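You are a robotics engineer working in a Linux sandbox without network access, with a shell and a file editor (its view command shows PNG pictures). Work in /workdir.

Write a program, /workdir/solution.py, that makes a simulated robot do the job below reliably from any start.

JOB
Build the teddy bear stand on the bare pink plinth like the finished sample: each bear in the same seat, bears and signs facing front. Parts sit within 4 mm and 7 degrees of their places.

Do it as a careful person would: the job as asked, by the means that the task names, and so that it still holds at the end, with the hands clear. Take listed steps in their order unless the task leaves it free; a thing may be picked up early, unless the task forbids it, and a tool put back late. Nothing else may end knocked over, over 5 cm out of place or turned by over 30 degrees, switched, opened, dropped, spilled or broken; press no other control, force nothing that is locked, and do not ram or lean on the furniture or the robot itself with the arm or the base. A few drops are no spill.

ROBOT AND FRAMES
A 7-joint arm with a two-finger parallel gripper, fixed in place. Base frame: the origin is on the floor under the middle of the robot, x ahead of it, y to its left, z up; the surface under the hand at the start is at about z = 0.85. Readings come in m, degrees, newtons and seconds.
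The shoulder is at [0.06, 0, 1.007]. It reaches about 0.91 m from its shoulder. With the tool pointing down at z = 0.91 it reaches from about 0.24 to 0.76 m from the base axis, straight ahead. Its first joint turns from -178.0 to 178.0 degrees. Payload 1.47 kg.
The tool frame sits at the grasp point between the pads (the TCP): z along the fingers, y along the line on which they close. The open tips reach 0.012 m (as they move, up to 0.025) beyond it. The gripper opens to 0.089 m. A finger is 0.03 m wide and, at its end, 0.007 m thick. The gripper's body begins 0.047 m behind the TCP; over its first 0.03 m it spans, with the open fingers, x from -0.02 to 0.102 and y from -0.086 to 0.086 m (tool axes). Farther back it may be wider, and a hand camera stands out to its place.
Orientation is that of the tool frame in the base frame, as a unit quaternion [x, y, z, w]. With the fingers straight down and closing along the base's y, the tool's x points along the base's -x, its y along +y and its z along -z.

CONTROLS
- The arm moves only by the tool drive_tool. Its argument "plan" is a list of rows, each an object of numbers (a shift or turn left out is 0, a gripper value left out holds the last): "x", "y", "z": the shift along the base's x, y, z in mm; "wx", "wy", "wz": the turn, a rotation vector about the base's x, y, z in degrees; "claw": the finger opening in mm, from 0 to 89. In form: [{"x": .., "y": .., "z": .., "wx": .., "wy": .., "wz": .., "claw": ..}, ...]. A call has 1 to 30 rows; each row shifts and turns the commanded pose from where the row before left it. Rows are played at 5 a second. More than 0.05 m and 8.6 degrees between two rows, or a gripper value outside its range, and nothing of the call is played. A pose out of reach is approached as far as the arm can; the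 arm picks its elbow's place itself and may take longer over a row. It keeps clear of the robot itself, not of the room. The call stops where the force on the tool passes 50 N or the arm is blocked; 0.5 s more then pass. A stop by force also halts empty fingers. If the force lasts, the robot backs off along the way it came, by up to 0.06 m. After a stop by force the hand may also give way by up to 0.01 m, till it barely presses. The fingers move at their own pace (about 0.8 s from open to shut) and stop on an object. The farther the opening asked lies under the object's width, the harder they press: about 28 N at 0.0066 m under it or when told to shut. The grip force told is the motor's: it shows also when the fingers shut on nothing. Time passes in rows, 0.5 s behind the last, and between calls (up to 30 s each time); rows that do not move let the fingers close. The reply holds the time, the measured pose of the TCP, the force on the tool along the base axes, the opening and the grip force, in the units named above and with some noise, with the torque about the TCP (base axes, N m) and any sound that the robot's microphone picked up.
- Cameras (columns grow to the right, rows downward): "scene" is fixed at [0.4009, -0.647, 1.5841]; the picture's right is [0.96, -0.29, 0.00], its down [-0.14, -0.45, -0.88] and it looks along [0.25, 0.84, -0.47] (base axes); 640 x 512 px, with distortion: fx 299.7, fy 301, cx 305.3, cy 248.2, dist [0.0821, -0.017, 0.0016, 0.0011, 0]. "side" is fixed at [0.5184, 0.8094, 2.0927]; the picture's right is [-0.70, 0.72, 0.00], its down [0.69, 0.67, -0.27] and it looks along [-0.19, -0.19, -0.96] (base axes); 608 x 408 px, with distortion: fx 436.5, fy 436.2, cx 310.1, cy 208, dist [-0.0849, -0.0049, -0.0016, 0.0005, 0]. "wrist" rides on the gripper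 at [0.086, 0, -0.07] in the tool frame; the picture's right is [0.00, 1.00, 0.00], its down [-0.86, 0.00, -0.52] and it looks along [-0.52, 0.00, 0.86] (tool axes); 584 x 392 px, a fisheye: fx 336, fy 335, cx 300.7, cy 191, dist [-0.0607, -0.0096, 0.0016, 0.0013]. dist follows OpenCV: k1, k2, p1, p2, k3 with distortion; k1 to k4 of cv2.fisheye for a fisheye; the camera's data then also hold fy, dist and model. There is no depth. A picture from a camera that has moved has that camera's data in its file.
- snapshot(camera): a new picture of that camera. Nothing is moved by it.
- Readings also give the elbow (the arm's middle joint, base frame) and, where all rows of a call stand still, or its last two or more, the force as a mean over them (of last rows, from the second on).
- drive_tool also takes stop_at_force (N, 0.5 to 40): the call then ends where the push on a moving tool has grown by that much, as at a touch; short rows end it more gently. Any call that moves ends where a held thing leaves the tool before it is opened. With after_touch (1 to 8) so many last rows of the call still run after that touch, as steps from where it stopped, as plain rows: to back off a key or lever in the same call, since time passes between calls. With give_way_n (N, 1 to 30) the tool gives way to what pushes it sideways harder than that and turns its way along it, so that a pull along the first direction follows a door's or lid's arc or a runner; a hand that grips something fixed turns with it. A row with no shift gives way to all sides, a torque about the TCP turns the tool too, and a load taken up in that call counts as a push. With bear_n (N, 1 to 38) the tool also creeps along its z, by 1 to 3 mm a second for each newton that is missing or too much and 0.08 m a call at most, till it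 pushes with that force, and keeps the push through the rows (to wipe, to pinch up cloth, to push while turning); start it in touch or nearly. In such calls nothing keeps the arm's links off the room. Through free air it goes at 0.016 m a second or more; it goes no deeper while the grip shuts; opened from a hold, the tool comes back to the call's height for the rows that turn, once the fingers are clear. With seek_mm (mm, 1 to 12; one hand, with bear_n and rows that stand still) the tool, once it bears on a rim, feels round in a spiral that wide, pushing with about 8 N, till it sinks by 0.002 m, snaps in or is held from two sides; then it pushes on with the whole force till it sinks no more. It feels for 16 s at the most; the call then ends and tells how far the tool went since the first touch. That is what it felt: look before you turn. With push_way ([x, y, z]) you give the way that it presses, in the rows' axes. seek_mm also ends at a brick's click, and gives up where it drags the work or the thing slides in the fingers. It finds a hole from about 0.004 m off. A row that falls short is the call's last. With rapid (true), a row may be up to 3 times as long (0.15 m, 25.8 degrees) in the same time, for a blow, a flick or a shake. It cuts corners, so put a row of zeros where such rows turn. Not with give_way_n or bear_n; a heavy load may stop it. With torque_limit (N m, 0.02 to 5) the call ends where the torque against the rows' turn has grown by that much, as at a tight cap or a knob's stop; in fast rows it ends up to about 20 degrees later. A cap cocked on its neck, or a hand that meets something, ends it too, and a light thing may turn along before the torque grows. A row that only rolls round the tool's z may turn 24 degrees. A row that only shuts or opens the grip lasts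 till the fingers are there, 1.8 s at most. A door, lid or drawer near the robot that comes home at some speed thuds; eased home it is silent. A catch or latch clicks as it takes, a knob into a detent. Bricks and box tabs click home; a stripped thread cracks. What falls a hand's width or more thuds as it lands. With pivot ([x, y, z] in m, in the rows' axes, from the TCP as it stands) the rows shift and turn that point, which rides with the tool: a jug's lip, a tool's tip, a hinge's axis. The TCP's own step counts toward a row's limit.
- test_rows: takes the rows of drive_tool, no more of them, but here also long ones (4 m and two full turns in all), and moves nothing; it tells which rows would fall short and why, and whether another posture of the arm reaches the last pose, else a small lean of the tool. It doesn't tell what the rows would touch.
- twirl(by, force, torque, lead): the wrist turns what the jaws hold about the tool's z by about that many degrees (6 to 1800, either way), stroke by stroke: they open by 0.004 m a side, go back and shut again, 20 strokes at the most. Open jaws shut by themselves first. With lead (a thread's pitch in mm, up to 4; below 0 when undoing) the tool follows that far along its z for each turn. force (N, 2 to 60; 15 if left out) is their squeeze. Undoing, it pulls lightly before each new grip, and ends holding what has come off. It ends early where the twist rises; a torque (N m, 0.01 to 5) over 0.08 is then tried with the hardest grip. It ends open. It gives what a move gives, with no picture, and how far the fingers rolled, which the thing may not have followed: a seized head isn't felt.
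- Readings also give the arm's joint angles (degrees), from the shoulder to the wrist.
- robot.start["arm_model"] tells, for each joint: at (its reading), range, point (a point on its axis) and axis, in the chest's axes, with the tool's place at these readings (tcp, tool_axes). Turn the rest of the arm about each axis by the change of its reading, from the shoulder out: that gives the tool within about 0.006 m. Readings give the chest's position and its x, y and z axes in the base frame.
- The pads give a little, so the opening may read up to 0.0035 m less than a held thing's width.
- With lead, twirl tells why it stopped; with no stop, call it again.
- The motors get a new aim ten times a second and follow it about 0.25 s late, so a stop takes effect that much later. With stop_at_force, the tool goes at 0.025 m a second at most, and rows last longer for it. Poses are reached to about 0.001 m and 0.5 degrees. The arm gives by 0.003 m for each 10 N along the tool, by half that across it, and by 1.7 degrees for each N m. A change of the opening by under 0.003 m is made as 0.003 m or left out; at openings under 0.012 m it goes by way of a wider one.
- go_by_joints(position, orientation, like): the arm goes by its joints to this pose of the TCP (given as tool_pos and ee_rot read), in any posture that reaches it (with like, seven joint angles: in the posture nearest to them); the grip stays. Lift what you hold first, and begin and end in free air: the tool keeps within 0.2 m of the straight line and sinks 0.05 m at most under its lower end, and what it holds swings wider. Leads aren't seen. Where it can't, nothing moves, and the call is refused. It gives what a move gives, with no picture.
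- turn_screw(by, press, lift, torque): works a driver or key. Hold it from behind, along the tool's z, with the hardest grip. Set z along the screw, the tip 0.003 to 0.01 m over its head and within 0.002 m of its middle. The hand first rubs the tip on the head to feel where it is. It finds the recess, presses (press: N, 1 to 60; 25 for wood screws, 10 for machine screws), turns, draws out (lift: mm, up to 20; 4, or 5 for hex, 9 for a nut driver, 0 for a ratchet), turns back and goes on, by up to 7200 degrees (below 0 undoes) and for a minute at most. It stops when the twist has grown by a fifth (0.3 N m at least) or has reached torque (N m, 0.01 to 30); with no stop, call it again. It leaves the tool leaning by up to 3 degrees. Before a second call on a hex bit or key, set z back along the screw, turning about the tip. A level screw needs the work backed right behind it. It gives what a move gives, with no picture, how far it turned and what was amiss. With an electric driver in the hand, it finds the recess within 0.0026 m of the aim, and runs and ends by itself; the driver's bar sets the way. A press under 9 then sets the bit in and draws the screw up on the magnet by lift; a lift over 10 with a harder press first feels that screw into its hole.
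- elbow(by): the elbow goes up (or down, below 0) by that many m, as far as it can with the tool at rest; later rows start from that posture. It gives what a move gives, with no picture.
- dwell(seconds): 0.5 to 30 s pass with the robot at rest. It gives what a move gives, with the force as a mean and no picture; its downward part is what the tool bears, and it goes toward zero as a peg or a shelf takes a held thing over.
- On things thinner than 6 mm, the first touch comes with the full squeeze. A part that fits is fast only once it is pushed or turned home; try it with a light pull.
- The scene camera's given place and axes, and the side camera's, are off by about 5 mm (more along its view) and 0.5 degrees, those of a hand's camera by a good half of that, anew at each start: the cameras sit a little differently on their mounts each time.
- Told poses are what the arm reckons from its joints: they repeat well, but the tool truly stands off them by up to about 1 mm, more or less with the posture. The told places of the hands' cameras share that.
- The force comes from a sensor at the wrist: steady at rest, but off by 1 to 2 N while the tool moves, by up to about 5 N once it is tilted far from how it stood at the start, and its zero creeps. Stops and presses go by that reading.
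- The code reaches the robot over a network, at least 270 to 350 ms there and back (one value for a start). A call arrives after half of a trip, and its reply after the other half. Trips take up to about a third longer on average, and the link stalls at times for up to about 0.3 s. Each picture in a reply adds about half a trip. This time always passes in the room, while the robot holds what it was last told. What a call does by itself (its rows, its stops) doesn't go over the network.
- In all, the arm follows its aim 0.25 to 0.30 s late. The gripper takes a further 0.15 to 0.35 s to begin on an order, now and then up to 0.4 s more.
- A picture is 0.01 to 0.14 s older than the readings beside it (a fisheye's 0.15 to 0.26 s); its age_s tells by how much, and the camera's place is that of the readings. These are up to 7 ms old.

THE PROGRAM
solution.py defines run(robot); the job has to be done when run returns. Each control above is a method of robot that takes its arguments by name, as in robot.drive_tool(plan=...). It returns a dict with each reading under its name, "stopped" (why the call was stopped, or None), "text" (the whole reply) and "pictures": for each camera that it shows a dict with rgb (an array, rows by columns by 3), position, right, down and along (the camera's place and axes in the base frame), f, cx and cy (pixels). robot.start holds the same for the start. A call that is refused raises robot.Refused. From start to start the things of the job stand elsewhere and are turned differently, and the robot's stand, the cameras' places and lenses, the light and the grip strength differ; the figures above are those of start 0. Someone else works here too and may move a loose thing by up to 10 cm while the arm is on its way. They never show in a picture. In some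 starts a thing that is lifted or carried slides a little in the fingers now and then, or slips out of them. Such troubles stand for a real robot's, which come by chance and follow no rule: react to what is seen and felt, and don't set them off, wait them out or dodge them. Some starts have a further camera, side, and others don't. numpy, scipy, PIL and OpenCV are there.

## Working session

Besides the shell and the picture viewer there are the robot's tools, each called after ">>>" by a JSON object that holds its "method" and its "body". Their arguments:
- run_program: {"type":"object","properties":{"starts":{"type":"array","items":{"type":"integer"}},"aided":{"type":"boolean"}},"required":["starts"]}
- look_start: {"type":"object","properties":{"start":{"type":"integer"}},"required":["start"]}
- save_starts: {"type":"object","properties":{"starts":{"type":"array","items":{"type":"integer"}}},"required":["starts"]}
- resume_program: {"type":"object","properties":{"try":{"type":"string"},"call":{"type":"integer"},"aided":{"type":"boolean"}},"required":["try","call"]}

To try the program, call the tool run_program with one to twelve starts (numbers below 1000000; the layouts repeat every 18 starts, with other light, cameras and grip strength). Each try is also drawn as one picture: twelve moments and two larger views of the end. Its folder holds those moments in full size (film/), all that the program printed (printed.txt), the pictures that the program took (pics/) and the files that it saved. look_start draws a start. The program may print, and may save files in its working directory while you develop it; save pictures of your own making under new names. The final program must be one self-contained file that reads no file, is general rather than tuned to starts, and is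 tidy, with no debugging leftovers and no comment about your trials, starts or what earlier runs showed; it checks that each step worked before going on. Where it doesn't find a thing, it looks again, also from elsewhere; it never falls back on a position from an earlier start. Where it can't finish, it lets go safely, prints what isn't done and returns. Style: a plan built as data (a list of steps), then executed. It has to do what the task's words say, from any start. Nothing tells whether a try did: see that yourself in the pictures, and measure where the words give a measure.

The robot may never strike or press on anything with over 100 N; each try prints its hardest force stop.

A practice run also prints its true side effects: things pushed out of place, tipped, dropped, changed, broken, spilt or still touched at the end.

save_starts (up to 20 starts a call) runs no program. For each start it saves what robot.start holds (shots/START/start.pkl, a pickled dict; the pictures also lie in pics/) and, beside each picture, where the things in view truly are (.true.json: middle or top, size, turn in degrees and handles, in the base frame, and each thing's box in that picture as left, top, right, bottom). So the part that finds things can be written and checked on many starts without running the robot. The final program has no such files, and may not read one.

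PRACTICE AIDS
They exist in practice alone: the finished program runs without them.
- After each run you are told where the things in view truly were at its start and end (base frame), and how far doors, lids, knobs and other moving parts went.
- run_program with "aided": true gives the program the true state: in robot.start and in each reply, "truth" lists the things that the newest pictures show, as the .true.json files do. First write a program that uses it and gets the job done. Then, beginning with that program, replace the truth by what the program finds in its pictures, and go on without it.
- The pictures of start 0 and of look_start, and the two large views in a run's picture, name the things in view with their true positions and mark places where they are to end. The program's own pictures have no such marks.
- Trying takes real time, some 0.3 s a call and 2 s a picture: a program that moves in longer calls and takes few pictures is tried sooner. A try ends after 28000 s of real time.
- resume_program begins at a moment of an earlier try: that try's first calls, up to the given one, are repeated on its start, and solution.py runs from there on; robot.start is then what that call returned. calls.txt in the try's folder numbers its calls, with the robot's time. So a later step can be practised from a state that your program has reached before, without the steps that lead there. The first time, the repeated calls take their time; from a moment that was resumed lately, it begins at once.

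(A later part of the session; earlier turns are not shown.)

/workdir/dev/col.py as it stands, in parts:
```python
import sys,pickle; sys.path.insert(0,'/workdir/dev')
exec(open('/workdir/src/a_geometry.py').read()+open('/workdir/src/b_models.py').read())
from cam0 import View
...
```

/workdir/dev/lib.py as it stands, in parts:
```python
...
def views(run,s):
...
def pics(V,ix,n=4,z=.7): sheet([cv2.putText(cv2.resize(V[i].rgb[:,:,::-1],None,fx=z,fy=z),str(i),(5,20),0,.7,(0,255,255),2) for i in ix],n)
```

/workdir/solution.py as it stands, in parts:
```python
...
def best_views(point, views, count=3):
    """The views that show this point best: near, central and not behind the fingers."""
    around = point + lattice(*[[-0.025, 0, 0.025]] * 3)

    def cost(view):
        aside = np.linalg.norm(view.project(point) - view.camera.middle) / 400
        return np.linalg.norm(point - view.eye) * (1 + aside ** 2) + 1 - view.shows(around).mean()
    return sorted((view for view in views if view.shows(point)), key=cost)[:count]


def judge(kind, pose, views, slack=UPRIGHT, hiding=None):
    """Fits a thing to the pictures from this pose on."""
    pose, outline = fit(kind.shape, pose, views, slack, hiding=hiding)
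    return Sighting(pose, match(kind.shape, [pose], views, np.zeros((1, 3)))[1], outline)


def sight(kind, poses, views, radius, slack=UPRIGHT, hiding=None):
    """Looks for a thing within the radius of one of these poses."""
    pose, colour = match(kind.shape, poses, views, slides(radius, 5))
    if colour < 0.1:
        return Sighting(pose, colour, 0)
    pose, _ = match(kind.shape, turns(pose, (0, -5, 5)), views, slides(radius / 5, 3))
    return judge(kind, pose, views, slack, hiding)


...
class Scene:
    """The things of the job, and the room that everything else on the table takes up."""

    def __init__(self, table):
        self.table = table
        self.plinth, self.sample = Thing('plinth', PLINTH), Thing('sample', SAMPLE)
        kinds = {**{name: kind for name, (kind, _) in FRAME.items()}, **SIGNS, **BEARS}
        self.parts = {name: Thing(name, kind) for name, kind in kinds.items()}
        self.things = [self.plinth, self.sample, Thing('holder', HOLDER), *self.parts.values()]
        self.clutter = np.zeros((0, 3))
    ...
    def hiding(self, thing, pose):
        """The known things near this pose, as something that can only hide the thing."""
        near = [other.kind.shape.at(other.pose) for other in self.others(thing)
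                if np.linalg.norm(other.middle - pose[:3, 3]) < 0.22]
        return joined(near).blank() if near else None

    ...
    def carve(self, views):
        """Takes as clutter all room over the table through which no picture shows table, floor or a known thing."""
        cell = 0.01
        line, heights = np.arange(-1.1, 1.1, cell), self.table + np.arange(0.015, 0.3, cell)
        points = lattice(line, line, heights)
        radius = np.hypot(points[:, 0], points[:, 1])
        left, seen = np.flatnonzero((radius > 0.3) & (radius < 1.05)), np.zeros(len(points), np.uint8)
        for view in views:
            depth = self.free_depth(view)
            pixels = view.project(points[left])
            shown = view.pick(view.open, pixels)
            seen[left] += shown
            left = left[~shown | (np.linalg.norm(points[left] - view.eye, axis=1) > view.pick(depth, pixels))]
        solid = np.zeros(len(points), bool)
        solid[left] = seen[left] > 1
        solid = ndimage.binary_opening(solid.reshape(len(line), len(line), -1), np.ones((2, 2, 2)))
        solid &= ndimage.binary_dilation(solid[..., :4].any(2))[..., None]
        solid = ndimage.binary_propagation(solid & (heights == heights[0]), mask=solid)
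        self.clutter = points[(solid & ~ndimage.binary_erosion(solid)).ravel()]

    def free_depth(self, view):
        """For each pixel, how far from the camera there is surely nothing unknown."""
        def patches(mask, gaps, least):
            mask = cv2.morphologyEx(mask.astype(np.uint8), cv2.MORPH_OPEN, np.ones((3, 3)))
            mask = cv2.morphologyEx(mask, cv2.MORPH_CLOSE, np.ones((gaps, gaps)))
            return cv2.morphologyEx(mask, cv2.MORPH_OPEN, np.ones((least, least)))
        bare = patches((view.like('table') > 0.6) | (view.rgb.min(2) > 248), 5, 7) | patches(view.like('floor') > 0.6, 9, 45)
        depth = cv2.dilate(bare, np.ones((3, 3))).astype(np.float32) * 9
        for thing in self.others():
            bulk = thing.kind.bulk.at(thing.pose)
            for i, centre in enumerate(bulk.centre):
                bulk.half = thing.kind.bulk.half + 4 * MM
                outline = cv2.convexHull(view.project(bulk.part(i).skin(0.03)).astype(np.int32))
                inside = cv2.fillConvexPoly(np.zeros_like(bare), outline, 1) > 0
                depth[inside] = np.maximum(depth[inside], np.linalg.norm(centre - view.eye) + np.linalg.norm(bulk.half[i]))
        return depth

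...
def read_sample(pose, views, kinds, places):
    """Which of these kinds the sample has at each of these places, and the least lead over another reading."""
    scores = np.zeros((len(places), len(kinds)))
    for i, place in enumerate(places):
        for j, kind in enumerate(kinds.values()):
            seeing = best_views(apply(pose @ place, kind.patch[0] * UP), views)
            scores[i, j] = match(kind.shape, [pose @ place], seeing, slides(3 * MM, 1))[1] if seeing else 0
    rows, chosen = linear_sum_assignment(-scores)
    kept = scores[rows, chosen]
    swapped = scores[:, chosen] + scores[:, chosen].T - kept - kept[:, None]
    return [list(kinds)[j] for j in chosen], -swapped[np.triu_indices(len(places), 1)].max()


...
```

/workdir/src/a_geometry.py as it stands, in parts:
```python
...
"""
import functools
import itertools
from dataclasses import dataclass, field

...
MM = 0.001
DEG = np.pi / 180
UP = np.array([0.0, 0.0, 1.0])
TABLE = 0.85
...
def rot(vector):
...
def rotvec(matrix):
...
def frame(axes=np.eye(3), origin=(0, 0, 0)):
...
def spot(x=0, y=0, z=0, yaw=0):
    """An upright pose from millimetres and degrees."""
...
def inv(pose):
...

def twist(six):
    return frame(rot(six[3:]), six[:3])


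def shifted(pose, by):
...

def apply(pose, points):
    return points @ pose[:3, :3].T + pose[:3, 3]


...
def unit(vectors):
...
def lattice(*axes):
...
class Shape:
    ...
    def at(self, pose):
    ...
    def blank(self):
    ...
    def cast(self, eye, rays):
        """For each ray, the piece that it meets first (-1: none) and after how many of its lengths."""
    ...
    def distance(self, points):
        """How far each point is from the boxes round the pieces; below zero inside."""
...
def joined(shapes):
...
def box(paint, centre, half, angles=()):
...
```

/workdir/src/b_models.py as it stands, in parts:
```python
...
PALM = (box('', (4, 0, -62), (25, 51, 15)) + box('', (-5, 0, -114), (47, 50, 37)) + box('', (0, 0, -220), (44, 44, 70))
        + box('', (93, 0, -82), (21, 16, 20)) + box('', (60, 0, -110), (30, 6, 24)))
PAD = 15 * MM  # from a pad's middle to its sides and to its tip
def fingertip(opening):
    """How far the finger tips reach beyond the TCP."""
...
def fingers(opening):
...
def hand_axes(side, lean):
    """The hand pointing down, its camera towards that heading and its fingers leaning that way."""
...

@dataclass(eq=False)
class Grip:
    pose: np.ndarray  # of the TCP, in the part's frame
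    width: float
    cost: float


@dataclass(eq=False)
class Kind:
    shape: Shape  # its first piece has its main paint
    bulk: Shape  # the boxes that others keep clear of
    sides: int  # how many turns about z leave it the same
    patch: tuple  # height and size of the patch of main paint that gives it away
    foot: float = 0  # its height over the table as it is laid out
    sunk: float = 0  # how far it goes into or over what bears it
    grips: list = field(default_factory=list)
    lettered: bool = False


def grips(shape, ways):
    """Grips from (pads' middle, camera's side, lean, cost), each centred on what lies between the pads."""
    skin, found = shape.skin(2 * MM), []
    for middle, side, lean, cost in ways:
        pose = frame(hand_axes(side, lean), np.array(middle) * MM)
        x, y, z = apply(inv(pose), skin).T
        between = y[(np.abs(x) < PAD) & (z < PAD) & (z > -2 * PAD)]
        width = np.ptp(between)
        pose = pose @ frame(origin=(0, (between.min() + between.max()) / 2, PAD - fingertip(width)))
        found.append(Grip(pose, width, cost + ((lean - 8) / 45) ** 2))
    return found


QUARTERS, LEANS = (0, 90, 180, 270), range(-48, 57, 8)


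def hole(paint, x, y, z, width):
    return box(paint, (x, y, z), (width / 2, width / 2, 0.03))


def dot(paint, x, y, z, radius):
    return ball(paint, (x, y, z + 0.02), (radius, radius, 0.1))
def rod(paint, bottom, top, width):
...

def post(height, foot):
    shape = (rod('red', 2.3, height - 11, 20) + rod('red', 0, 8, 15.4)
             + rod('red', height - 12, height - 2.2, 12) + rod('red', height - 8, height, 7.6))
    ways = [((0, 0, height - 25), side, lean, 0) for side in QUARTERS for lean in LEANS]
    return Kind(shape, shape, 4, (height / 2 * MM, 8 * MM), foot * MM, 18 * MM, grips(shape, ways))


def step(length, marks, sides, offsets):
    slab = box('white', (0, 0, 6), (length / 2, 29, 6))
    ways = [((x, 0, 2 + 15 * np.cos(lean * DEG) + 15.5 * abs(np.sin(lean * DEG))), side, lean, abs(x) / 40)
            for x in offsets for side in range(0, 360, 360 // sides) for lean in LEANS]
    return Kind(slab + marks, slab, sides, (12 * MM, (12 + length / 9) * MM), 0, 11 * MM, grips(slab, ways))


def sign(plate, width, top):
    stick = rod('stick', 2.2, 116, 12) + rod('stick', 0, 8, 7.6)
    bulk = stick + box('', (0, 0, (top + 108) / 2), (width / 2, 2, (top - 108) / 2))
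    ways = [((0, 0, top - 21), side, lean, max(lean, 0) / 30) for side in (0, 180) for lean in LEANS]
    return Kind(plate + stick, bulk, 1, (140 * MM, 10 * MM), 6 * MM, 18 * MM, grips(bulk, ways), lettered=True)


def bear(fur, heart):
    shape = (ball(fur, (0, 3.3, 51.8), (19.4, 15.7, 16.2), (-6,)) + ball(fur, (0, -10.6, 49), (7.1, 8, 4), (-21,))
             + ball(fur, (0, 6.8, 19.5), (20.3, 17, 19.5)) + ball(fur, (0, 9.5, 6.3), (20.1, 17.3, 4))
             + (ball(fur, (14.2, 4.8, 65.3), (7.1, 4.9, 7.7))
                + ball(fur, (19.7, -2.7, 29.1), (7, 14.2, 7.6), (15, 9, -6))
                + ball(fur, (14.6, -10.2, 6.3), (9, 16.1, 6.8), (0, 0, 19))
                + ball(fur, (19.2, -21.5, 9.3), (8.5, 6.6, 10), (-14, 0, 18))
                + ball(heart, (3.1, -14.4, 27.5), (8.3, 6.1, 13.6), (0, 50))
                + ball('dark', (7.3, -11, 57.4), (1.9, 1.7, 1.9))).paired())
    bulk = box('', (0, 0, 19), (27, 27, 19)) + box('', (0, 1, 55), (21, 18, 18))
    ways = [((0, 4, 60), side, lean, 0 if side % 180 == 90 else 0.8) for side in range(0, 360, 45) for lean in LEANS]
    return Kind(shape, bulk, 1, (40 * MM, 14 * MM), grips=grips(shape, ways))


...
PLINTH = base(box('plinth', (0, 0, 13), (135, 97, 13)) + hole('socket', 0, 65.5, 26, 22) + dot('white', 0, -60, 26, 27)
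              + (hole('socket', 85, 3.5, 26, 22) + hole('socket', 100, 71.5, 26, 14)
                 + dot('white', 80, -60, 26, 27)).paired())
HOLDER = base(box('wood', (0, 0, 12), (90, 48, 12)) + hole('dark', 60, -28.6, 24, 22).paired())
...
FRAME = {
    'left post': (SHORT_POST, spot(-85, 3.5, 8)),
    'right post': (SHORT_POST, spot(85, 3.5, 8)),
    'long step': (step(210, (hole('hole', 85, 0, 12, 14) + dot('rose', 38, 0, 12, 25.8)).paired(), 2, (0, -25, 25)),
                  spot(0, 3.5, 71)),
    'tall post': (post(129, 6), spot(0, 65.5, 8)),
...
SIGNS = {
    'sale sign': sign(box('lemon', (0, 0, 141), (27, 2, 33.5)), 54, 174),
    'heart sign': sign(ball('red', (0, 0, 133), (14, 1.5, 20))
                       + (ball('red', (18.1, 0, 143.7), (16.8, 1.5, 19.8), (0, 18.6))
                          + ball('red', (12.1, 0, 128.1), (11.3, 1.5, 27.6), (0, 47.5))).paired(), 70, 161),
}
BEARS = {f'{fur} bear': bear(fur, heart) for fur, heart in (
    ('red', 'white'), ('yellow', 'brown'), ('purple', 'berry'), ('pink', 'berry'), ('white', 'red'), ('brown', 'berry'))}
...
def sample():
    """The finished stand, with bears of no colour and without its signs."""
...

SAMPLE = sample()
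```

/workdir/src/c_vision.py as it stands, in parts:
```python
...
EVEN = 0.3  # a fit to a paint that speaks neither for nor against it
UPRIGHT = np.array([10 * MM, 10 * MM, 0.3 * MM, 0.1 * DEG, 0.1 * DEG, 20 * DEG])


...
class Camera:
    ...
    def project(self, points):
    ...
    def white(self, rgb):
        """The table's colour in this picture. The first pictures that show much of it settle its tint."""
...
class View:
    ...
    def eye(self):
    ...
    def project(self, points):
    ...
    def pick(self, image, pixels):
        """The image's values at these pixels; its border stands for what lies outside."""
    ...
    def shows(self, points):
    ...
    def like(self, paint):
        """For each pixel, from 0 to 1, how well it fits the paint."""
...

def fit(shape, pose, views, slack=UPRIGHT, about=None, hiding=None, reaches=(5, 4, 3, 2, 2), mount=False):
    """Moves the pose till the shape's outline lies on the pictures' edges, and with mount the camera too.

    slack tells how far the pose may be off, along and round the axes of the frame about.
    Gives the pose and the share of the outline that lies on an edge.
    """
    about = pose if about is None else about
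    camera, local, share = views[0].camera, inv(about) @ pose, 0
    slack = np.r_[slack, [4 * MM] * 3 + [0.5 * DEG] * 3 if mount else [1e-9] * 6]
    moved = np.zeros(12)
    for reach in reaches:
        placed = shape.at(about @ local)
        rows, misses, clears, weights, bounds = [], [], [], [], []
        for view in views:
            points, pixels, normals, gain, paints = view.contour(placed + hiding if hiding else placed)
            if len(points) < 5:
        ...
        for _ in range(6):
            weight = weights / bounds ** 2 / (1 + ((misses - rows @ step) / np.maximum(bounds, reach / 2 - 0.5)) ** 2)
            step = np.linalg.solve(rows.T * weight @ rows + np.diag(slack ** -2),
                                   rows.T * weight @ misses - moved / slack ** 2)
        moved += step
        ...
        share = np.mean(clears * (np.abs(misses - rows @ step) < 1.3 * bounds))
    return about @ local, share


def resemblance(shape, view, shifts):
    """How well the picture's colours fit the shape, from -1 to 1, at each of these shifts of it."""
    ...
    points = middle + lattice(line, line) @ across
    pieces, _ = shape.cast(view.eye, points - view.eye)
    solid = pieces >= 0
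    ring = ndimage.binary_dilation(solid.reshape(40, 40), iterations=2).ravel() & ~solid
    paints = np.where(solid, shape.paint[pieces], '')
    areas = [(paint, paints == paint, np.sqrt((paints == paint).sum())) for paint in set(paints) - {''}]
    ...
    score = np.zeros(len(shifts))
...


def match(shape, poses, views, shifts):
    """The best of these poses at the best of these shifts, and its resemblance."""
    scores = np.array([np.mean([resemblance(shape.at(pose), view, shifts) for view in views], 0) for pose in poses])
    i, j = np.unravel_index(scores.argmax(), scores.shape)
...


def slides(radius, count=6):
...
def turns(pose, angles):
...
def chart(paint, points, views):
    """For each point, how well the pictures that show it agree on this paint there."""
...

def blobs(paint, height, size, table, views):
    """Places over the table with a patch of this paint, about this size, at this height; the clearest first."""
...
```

```bash
cd /workdir && cat > /tmp/a.py <<'E'
exec(open('dev/lib.py').read())
cam,V,L=views(22,2)
pics(V,[22,65,70,87,92,96],3,1.0)
print([t for t in V[70].truth if t.get('tilt',0)>15][:2])
E
python /tmp/a.py
```

```text
[{'name': 'short post', 'centre': [0.485, 0.051, 0.886], 'size': [0.02, 0.02, 0.074], 'yaw': -91.0, 'tilt': 90, 'foot_top_z': [0.876, 0.896]}, {'name': 'tall post', 'centre': [0.517, 0.185, 0.886], 'size': [0.02, 0.02, 0.129], 'yaw': 82.0, 'tilt': 90, 'foot_top_z': [0.876, 0.896]}]
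```

View /tmp/m.png

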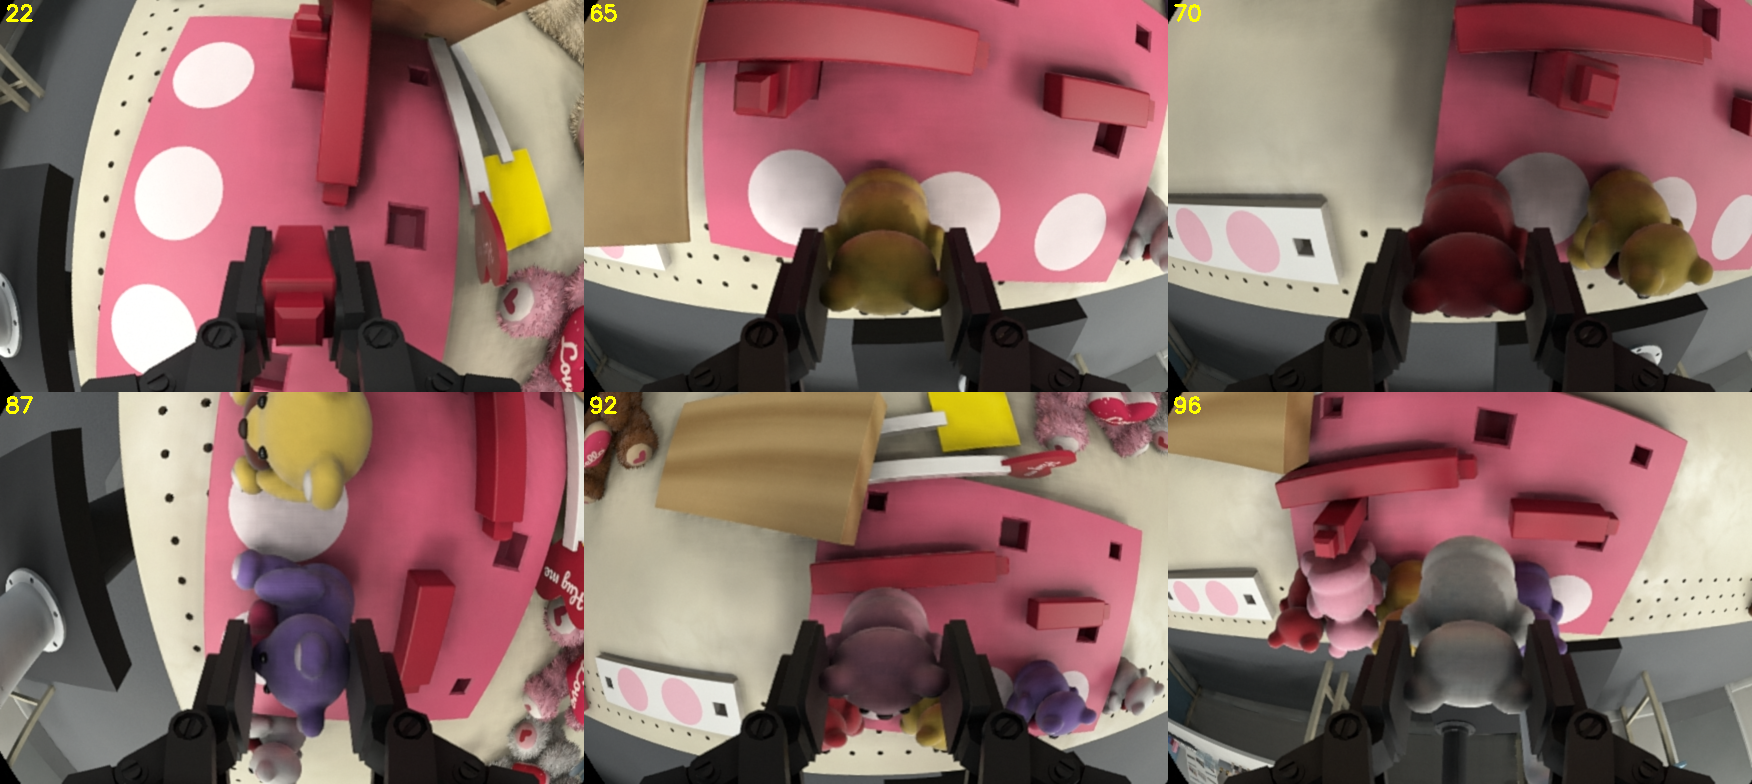

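```bash
cd /workdir && cp -r src /tmp/src_022 && python - <<'E'
import re
def sub(f,a,b,n=1):
    s=open(f).read(); assert s.count(a)>=1,(f,a); open(f,'w').write(s.replace(a,b) if n==0 else s.replace(a,b,n))
A,B,C='src/a_geometry.py','src/b_models.py','src/c_vision.py'
sub(A,'''def twist(six):''','''def trued(pose):
    """The pose with its axes made square again."""
    return frame(rot(rotvec(pose[:3, :3])), pose[:3, 3])


def twist(six):''')
sub(A,'''def apply(pose, points):''','''def pivoted(pose, point, turn):
    return frame(rot(turn) @ pose[:3, :3], point + rot(turn) @ (pose[:3, 3] - point))


def apply(pose, points):''')
sub(A,'import functools\n','import collections\nimport functools\n')
sub(A,'from dataclasses import dataclass, field','from dataclasses import dataclass, field')

s=open(B).read()
i,j=s.index('@dataclass(eq=False)\nclass Grip'),s.index('def hole(')
s=s[:i]+'''@dataclass(eq=False)
class Grip:
    pose: np.ndarray  # of the TCP, in the part's frame
    width: float
    cost: float


QUARTERS, LEANS = (0, 90, 180, 270), range(-48, 57, 8)


def grips(shape, ways, lie=np.eye(4)):
    """Grips from (pads' middle, camera's side, lean, cost), each centred on what lies between the pads."""
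    skin, found = apply(lie, shape.skin(2 * MM)), []
    for middle, side, lean, cost in ways:
        pose = frame(hand_axes(side, lean), np.array(middle) * MM)
        x, y, z = apply(inv(pose), skin).T
        between = y[(np.abs(x) < PAD) & (z < PAD) & (z > -2 * PAD)]
        if len(between) and np.ptp(between) < 0.075:
            width = np.ptp(between)
            pose = pose @ frame(origin=(0, between.min() + width / 2, PAD - fingertip(width)))
            if PALM.distance(apply(inv(pose), skin)).min() > 4 * MM:
                found.append(Grip(inv(lie) @ pose, width, cost))
    return found


def pad_height(lean):
    """The least height of the pads' middle over a level top, in mm."""
    return 2 + 15 * np.cos(lean * DEG) + 15.5 * abs(np.sin(lean * DEG))


@dataclass(eq=False)
class Kind:
    shape: Shape  # its first piece has its main paint
    bulk: Shape  # the boxes that others keep clear of
    sides: int  # how many turns about z leave it the same
    patch: tuple  # height and size of the patch of main paint that gives it away
    foot: float = 0  # its height over the table as it is laid out
    sunk: float = 0  # how far it goes into or over what bears it
    grips: list = field(default_factory=list)
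    holds: tuple = ()  # the heights at which it can be taken when it has fallen over
    lettered: bool = False

    @functools.cached_property
    def skin(self):
        return self.shape.skin()

    @functools.cached_property
    def middle(self):
        return self.skin.mean(0)

    @functools.cached_property
    def rests(self):
        """The poses in which it can lie on a level top, with its middle over the origin."""
        ups = np.array([up for up in lattice(*[range(-5, 6)] * 3) if np.gcd.reduce(up) == 1])
        distinct = np.arctan2(ups[:, 1], ups[:, 0]) % (2 * np.pi) < 2 * np.pi / self.sides - 1e-6
        ups = unit(ups)
        heights = ((self.middle - self.skin) @ ups.T).max(0)
        stable = heights <= np.where(ups @ ups.T > np.cos(20 * DEG), heights, np.inf).min(1)
        axes = [Rotation.align_vectors([UP], [up])[0].as_matrix() for up in ups[stable & distinct]]
        return [frame(turn, height * UP - turn @ self.middle) for turn, height in zip(axes, heights[stable & distinct])]

    def alike(self, pose, sides=None):
        """The poses that leave it the same as this one."""
        return [pose @ spot(yaw=angle) for angle in range(0, 360, 360 // (sides or self.sides))]

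    def grips_at(self, pose):
        """Its grips at this pose; if it has fallen over, those across it."""
        if upright(pose) or not self.holds:
            return self.grips
        floor, heading = apply(pose, self.skin)[:, 2].min() / MM, np.arctan2(pose[1, 2], pose[0, 2]) / DEG
        points = [apply(pose, height * MM * UP) / MM for height in self.holds]
        return grips(self.shape, [((x, y, max(z, floor + pad_height(lean))), heading + side, lean, rank / 2)
                                  for rank, (x, y, z) in enumerate(points) for side in (0, 180) for lean in LEANS], pose)


def upright(pose):
    return pose[2, 2] > np.cos(35 * DEG)


'''+s[j:]
i,j=s.index('def post('),s.index('def bear(')
s=s[:i]+'''def post(height, foot):
    shape = (rod('red', 0.5, height - 11.5, 19.8) + rod('red', height - 12, height - 1.8, 12)
             + rod('red', height - 8, height, 8.4))
    bulk = rod('', 0, height - 11, 20) + rod('', height - 11, height, 12)
    ways = [((0, 0, height - 25), side, lean, 0) for side in QUARTERS for lean in LEANS]
    return Kind(shape, bulk, 4, (height / 2 * MM, 8 * MM), foot * MM, 18 * MM, grips(bulk, ways),
                (height - 28, height / 2, 25))


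def step(length, marks, sides, offsets):
    slab = box('white', (0, 0, 6), (length / 2, 29, 6))
    ways = [((x, 0, pad_height(lean)), side, lean, abs(x) / 40)
            for x in offsets for side in range(0, 360, 360 // sides) for lean in LEANS]
    return Kind(slab + marks, slab, sides, (12 * MM, (12 + length / 9) * MM), 0, 11 * MM, grips(slab, ways))


def sign(plate, width, top):
    stick = rod('stick', 0.4, 116, 11.8)
    bulk = stick + box('', (0, 0, (top + 108) / 2), (width / 2, 2, (top - 108) / 2))
    ways = [((0, 0, top - 21), side, lean, max(lean, 0) / 30) for side in (0, 180) for lean in LEANS]
    return Kind(plate + stick, bulk, 1, (140 * MM, 10 * MM), 6 * MM, 18 * MM, grips(bulk, ways), (85, 65), lettered=True)


'''+s[j:]
s=s.replace("grips=grips(shape, ways))","grips=grips(shape, ways), holds=(56, 30))")
open(B,'w').write(s)

sub(C,"    about = pose if about is None else about\n","    about = frame(origin=pose[:3, 3]) if about is None else about\n")
sub(C,"    return about @ local, share\n","    return trued(about @ local), share\n")
sub(C,"slack tells how far the pose may be off, along and round the axes of the frame about.","slack tells how far the pose may be off, along and round the axes of the frame about (else the base's).")
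sub(C,'def resemblance(shape, view, shifts):','def resemblance(shape, view, shifts, hiding=None):')
sub(C,'''    pieces, _ = shape.cast(view.eye, points - view.eye)
    solid = pieces >= 0
    ring = ndimage.binary_dilation(solid.reshape(40, 40), iterations=2).ravel() & ~solid
''','''    pieces, depth = shape.cast(view.eye, points - view.eye)
    solid = pieces >= 0
    ring = ndimage.binary_dilation(solid.reshape(40, 40), iterations=2).ravel() & ~solid
    if hiding:
        solid &= depth < hiding.cast(view.eye, points - view.eye)[1] + 1e-3
''')
sub(C,'''def match(shape, poses, views, shifts):''','''def match(shape, poses, views, shifts=np.zeros((1, 3)), hiding=None):''')
sub(C,"resemblance(shape.at(pose), view, shifts) for view in views], 0) for pose in poses])","resemblance(shape.at(pose), view, shifts, hiding) for view in views], 0) for pose in poses])")
sub(C,"UPRIGHT = np.array([10 * MM, 10 * MM, 0.3 * MM, 0.1 * DEG, 0.1 * DEG, 20 * DEG])\n","RESTING = np.array([10 * MM, 10 * MM, 0.3 * MM, 0.1 * DEG, 0.1 * DEG, 20 * DEG])  # how far a pose may be off\nFREE = np.array([10 * MM] * 3 + [10 * DEG] * 3)\n")
sub(C,"slack=UPRIGHT","slack=RESTING")
s=open(C).read(); i=s.index('def blobs(')
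s=s[:i]+'''def blobs(paint, height, size, views):
    """Places over the table with a patch of this paint, about this size, at this height; the clearest first."""
    cell = max(4 * MM, size / 4)
    line = (np.arange(4 * int(0.55 / cell)) + 0.5) * cell - 1.1
    ground = lattice(line[1::4], line[1::4], [TABLE])
    coarse = (chart('table', ground, views) + chart('plinth', ground, views) / 2).reshape(len(line) // 4, -1)
    top = np.kron(ndimage.gaussian_filter(coarse, (0.03 + size) / cell / 4), np.ones((4, 4)))
    points, patch = lattice(line, line, [height]), np.zeros_like(top)
    patch[top > 0.02] = chart(paint, points[top.ravel() > 0.02], views)
    score = ndimage.gaussian_filter(patch, size / cell) - ndimage.gaussian_filter(patch, 2.5 * size / cell)
    peaks = np.flatnonzero((score == ndimage.maximum_filter(score, int(3 * size / cell))) & (score > 0.02) & (top > 0.1))
    return points[peaks[np.argsort(-score.ravel()[peaks])]]


'''
open(C,'w').write(s)
E
cat > src/d_scene.py <<'E'
# ---------------------------------------------------------------- what stands where

@dataclass(eq=False)
class Thing:
    name: str
    kind: Kind
    pose: np.ndarray = None  # None while it is lost or in the hand
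    last: np.ndarray = None  # its pose when it was lost

    @property
    def middle(self):
        return apply(self.last if self.pose is None else self.pose, self.kind.middle)

    def lose(self, last):
        self.pose, self.last = None, last


@dataclass(eq=False)
class Sighting:
    pose: np.ndarray
    colour: float  # the resemblance
    outline: float  # the share of the outline that lies on edges

    @property
    def merit(self):
        return self.outline + self.colour / 2

    @property
    def likely(self):
        return (self.colour > 0.15 and self.outline > 0.38 and self.merit > 0.55) or (self.colour > 0 and self.outline > 0.7)

    @property
    def certain(self):
        return self.colour > 0.2 and self.merit > 0.8


def best_of(sightings):
    return max(sightings, key=lambda seen: seen.merit, default=Sighting(None, 0, 0))


def best_views(point, views, count=3):
    """The views that show this point best: near, central and not behind the fingers."""
    around = point + lattice(*[[-0.025, 0, 0.025]] * 3)

    def cost(view):
        aside = np.linalg.norm(view.project(point) - view.camera.middle) / 400
        return np.linalg.norm(point - view.eye) * (1 + aside ** 2) + 1 - view.shows(around).mean()
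    return sorted((view for view in views if view.shows(point)), key=cost)[:count]


def judge(kind, pose, views, slack=RESTING, hiding=None, about=None):
    """Fits a thing to the pictures from this pose on."""
    pose, outline = fit(kind.shape, pose, views, slack, about, hiding)
    return Sighting(pose, match(kind.shape, [pose], views, hiding=hiding)[1], outline)


def sight(kind, poses, views, radius, hiding=None):
    """Looks for a thing within the radius of one of these poses."""
    pose, colour = match(kind.shape, poses, views, slides(radius, 5))
    if colour < 0.1:
        return Sighting(pose, colour, 0)
    pose, _ = match(kind.shape, turns(pose, (0, -5, 5)), views, slides(radius / 5, 3))
    return judge(kind, pose, views, hiding=hiding)


def sight_fallen(kind, point, floor, views, hiding=None):
    """Looks for a thing that lies in any way on this floor, or leans there, with its patch near the point."""
    shifts, guesses = slides(max(1.5 * kind.patch[1], 0.8 * kind.shape.half[0].max()), 5), []
    for rest in kind.rests:
        poses = [shifted(pose, np.r_[(point - apply(pose, kind.patch[0] * UP))[:2], floor])
                 for pose in turns(rest, range(0, 360, 15))]
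        guesses += [match(kind.shape, half, views, shifts) for half in (poses[:12], poses[12:])]
    guesses.sort(key=lambda guess: -guess[1])
    sightings = []
    for pose, colour in guesses[:6]:
        if colour < max(0.1, guesses[0][1] - 0.2):
            break
        for angle in (14, 10, 7, 4):
            poses = [pivoted(pose, apply(pose, kind.middle), angle * DEG * axis)
                     for axis in (0 * UP, *np.eye(3), *-np.eye(3))]
            pose, _ = match(kind.shape, poses, views, lattice(*[[-0.5, 0, 0.5]] * 3) * angle * MM)
        pose = judge(kind, pose, views, FREE, hiding).pose
        sightings.append(judge(kind, pose, views, FREE, hiding))
    return best_of(sightings)


def lettered_side(pose, views):
    """A sign's pose with its front on the side that bears the lettering."""
    points = apply(pose, lattice(np.linspace(-14, 14, 15), [0], np.linspace(128, 148, 11)) * MM)
    vote = 0
    for view in views:
        facing = -unit(view.eye - points.mean(0)) @ pose[:3, 1]
        if view.shows(points).all():
            tones = view.pick(view.rgb, view.project(points))[:, 1] / view.white[1]
            vote += facing ** 3 * (min(tones.std(), 0.12) - 0.06)
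    return pose if vote >= 0 else pose @ spot(yaw=180)


def read_sample(pose, views, kinds, places):
    """Which of these kinds the sample has at each of these places, and the least lead over another reading."""
    scores = np.zeros((len(places), len(kinds)))
    for i, place in enumerate(places):
        for j, kind in enumerate(kinds.values()):
            seeing = best_views(apply(pose @ place, kind.patch[0] * UP), views)
            scores[i, j] = match(kind.shape, [pose @ place], seeing, slides(3 * MM, 1))[1] if seeing else 0
    rows, chosen = linear_sum_assignment(-scores)
    kept = scores[rows, chosen]
    swapped = scores[:, chosen] + scores[:, chosen].T - kept - kept[:, None]
    return [list(kinds)[j] for j in chosen], -swapped[np.triu_indices(len(places), 1)].max()


class Scene:
    """The things of the job, and the room that everything else on the table takes up."""

    def __init__(self):
        self.plinth, self.sample, self.holder = Thing('plinth', PLINTH), Thing('sample', SAMPLE), Thing('holder', HOLDER)
        kinds = {**{name: kind for name, (kind, _) in FRAME.items()}, **SIGNS, **BEARS}
        self.parts = {name: Thing(name, kind) for name, kind in kinds.items()}
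        self.things = [self.plinth, self.sample, self.holder, *self.parts.values()]
        self.clutter = np.zeros((0, 3))  # points on whatever else stands on the table
        self.bare = np.zeros((0, 3))  # points of the table where something can be set down

    def others(self, thing=None):
        return [other for other in self.things if other is not thing and other.pose is not None]

    def hiding(self, thing, pose):
        """The known things near this pose, as something that can only hide the thing."""
        near = [other.kind.shape.at(other.pose) for other in self.others(thing)
                if np.linalg.norm(other.middle - pose[:3, 3]) < 0.22]
        return joined(near).blank() if near else None

    def taken(self, thing, pose):
        """Whether the thing, at this pose, would lie within another."""
        bulk, bulks = thing.kind.bulk.at(pose), [other.kind.bulk.at(other.pose) for other in self.others(thing)]
        return any(min(other.distance(bulk.centre).min(), bulk.distance(other.centre).min()) < -3 * MM for other in bulks)

    def floor(self, point):
        """The height of the level top under this point."""
        tops = [other.kind.bulk.at(other.pose) for other in self.others()
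                if not other.kind.holds and other is not self.sample]
        return max([TABLE] + [2 - top.cast(np.r_[point[:2], 2], -UP[None])[1][0] for top in tops])

    def on_plinth(self, thing):
        x, y, _ = apply(inv(self.plinth.pose), thing.middle)
        return (np.abs([x, y]) < PLINTH.bulk.half[0, :2]).all()

    def move_plinth(self, pose):
        change = pose @ inv(self.plinth.pose)
        for thing in [other for other in self.others() if self.on_plinth(other)]:
            thing.pose = trued(change @ thing.pose)

    def examine(self, thing, point, views, fallen):
        """The best sighting of the thing with its patch near this point, where no known thing is."""
        kind, (height, size) = thing.kind, thing.kind.patch
        pose, seeing = frame(origin=(*point[:2], TABLE + kind.foot)), best_views(point, views)
        if not seeing:
            return best_of([])
        hiding = self.hiding(thing, pose)
        radius = max(1.4 * size, 0.8 * kind.shape.half[0, 0])
        sightings = [sight(kind, turns(pose, range(0, 360 // kind.sides, 15)), seeing, radius, hiding)]
        if fallen:
            sightings.append(sight_fallen(kind, point, self.floor(point), seeing, hiding))
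        seen = best_of(seen for seen in sightings if seen.outline and not self.taken(thing, seen.pose))
        if kind.lettered and seen.outline:
            seen.pose = lettered_side(seen.pose, views)
        print('   ', thing.name, point.round(3), round(seen.colour, 2), round(seen.outline, 2), seen.outline and round(np.arccos(seen.pose[2, 2] - 1e-9) / DEG))  #D
        return seen

    def leads(self, thing, views, fallen=False):
        """Sightings of the thing, standing on the table or else fallen anywhere; the best first."""
        kind, (height, size) = thing.kind, thing.kind.patch
        paint = kind.shape.paint[0]
        points = list(blobs(paint, TABLE + kind.foot + height, size, views)[:12])
        if fallen:
            lying = min(apply(rest, kind.middle)[2] for rest in kind.rests)
            points = [point for floor in {TABLE} | {round(self.floor(other.middle), 2) for other in self.others()}
                      for point in blobs(paint, floor + 1.5 * lying, size, views)[:8]
                      if abs(self.floor(point) - floor) < 0.01] + points[:4]
            points.sort(key=lambda point: np.linalg.norm(point - thing.middle))
        bulks, sightings = [other.kind.bulk.at(other.pose) for other in self.others(thing)], []
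        for point in points:
            if not any(bulk.distance(point[None])[0] < 0 for bulk in bulks):
                sightings.append(self.examine(thing, point, views, fallen))
                if sightings[-1].certain:
                    break
        return sorted((seen for seen in sightings if seen.merit > 0.35), key=lambda seen: -seen.merit)

    def carve(self, views):
        """Takes as clutter all room over the table through which no picture shows table, floor or a known thing."""
        cell = 0.01
        line, heights = np.arange(-1.1, 1.1, cell), TABLE + np.arange(0.015, 0.3, cell)
        points = lattice(line, line, heights)
        radius = np.hypot(points[:, 0], points[:, 1])
        left, seen = np.flatnonzero((radius > 0.3) & (radius < 1.05)), np.zeros(len(points), np.uint8)
        for view in views:
            depth = self.free_depth(view)
            pixels = view.project(points[left])
            shown = view.pick(view.open, pixels)
            seen[left] += shown
            left = left[~shown | (np.linalg.norm(points[left] - view.eye, axis=1) > view.pick(depth, pixels))]
        solid = np.zeros(len(points), bool)
        solid[left] = seen[left] > 1
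        solid = ndimage.binary_opening(solid.reshape(len(line), len(line), -1), np.ones((2, 2, 2)))
        solid &= ndimage.binary_dilation(solid[..., :4].any(2))[..., None]
        solid = ndimage.binary_propagation(solid & (heights == heights[0]), mask=solid)
        self.clutter = points[(solid & ~ndimage.binary_erosion(solid)).ravel()]

        ground = lattice(line, line, [TABLE])
        bare = chart('table', ground, views) > 0.3
        for part in self.others():
            if part.kind.grips:
                bare |= part.kind.bulk.at(part.pose).distance(ground) < 0.02
        bare = ndimage.binary_erosion(ndimage.binary_closing(bare.reshape(len(line), -1)), iterations=3)
        self.bare = ground[bare.ravel()]

    def free_depth(self, view):
        """For each pixel, how far from the camera there is surely nothing unknown."""
        def patches(mask, gaps, least):
            mask = cv2.morphologyEx(mask.astype(np.uint8), cv2.MORPH_OPEN, np.ones((3, 3)))
            mask = cv2.morphologyEx(mask, cv2.MORPH_CLOSE, np.ones((gaps, gaps)))
            return cv2.morphologyEx(mask, cv2.MORPH_OPEN, np.ones((least, least)))
        bare = patches((view.like('table') > 0.6) | (view.rgb.min(2) > 248), 5, 7) | patches(view.like('floor') > 0.6, 9, 45)
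        depth = cv2.dilate(bare, np.ones((3, 3))).astype(np.float32) * 9
        for thing in self.others():
            bulk = thing.kind.bulk.at(thing.pose)
            bulk.half = bulk.half + 4 * MM
            for i, centre in enumerate(bulk.centre):
                outline = cv2.convexHull(view.project(bulk.part(i).skin(0.03)).astype(np.int32))
                inside = cv2.fillConvexPoly(np.zeros_like(bare), outline, 1) > 0
                depth[inside] = np.maximum(depth[inside], np.linalg.norm(centre - view.eye) + np.linalg.norm(bulk.half[i]))
        return depth

    def obstacles(self, but=None):
        skins = [apply(other.pose, SAMPLE_SKIN if other is self.sample else other.kind.skin) for other in self.others(but)]
        return np.vstack([self.clutter, *skins])


E
python - <<'E'
s=open('/workdir/src/b_models.py').read()
s=s.replace("SAMPLE = sample()\n","SAMPLE = sample()\nSAMPLE_SKIN = SAMPLE.bulk.skin(8 * MM)\n")
open('/workdir/src/b_models.py','w').write(s)
E
cat > /tmp/a.py <<'E'
import glob,time
t=time.time()
exec(''.join(open(f).read() for f in sorted(glob.glob('/workdir/src/[a-d]_*.py'))))
print(time.time()-t)
np.set_printoptions(precision=2,suppress=True,linewidth=170)
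for n,k in [(n,k[0]) for n,k in FRAME.items()][1:]+list(SIGNS.items())+list(BEARS.items())[:1]:
    print(n,len(k.grips),k.middle/MM)
    for r in k.rests: print('    up',r[2,:3],'tilt',round(np.arccos(r[2,2]-1e-9)/DEG),'h',(apply(r,k.middle)[2]/MM).round(1),'bbox mid',(apply(r,np.array([0,0,.0365]))[2]/MM).round(1),len(k.grips_at(r)))
E
python /tmp/a.py
```

```text
3.59812331199646
right post 56 [ 0.   -0.   38.59]
    up [0. 0. 1.] tilt 0 h 38.1 bbox mid 36.0 56
    up [1. 0. 0.] tilt 90 h 9.9 bbox mid 9.9 84
long step 78 [-0.02 -0.02  7.27]/tmp/a.py:8: RuntimeWarning: invalid value encountered in arccos
  for r in k.rests: print('    up',r[2,:3],'tilt',round(np.arccos(r[2,2]-1e-9)/DEG),'h',(apply(r,k.middle)[2]/MM).round(1),'bbox mid',(apply(r,np.array([0,0,.0365]))[2]/MM).round(1),len(k.grips_at(r)))
Traceback (most recent call last):
  File "/tmp/a.py", line 8, in <module>
    for r in k.rests: print('    up',r[2,:3],'tilt',round(np.arccos(r[2,2]-1e-9)/DEG),'h',(apply(r,k.middle)[2]/MM).round(1),'bbox mid',(apply(r,np.array([0,0,.0365]))[2]/MM).round(1),len(k.grips_at(r)))
                                                    ~~~~~^^^^^^^^^^^^^^^^^^^^^^^^^^^^
ValueError: cannot convert float NaN to integer
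```

```bash
cd /workdir && sed -i 's/np.arccos(r\[2,2\]-1e-9)/np.arccos(r[2,2]*.999999)/' /tmp/a.py && sed -i 's/np.arccos(seen.pose\[2, 2\] - 1e-9)/np.arccos(seen.pose[2, 2] * .999999)/' src/d_scene.py && python /tmp/a.py
```

```text
3.261805295944214
right post 56 [ 0.   -0.   38.59]
    up [0. 0. 1.] tilt 0 h 38.1 bbox mid 36.0 56
    up [1. 0. 0.] tilt 90 h 9.9 bbox mid 9.9 84
long step 78 [-0.02 -0.02  7.27]
    up [ 0.  0. -1.] tilt 180 h 4.9 bbox mid -24.4 78
    up [0. 0. 1.] tilt 0 h 7.3 bbox mid 36.5 78
    up [0. 1. 0.] tilt 90 h 29.0 bbox mid 29.0 78
tall post 56 [ 0.   -0.   66.22]
    up [1. 0. 0.] tilt 90 h 9.9 bbox mid 9.9 82
square step 56 [0.   0.   6.37]
    up [ 0.  0. -1.] tilt 180 h 5.7 bbox mid -24.5 56
    up [0. 0. 1.] tilt 0 h 6.4 bbox mid 36.5 56
    up [1. 0. 0.] tilt 90 h 29.0 bbox mid 29.0 56
sale sign 28 [ -0.     0.   109.56]
    up [-0. -1.  0.] tilt 90 h 5.9 bbox mid 5.9 55
    up [0. 1. 0.] tilt 90 h 5.9 bbox mid 5.9 55
heart sign 28 [-0.04 -0.36 99.85]
    up [-0.98  0.    0.2 ] tilt 79 h 25.3 bbox mid 12.9 39
    up [-0. -1.  0.] tilt 90 h 6.3 bbox mid 5.9 56
    up [0. 1. 0.] tilt 90 h 5.5 bbox mid 5.9 56
    up [0.98 0.   0.2 ] tilt 79 h 25.2 bbox mid 12.9 39
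red bear 112 [-0.08 -2.22 26.59]
    up [-0.96  0.19 -0.19] tilt 101 h 27.0 bbox mid 25.4 51
    up [-0.94 -0.24  0.24] tilt 76 h 26.3 bbox mid 28.0 53
    up [-0.51 -0.85 -0.17] tilt 100 h 25.7 bbox mid 22.1 47
    up [0. 0. 1.] tilt 0 h 26.9 bbox mid 36.8 112
    up [ 0.    0.97 -0.24] tilt 104 h 21.3 bbox mid 21.0 51
    up [ 0.51 -0.85 -0.17] tilt 100 h 25.6 bbox mid 22.1 47
    up [ 0.94 -0.24  0.24] tilt 76 h 26.1 bbox mid 28.0 53
    up [ 0.96  0.19 -0.19] tilt 101 h 26.8 bbox mid 25.4 51
```

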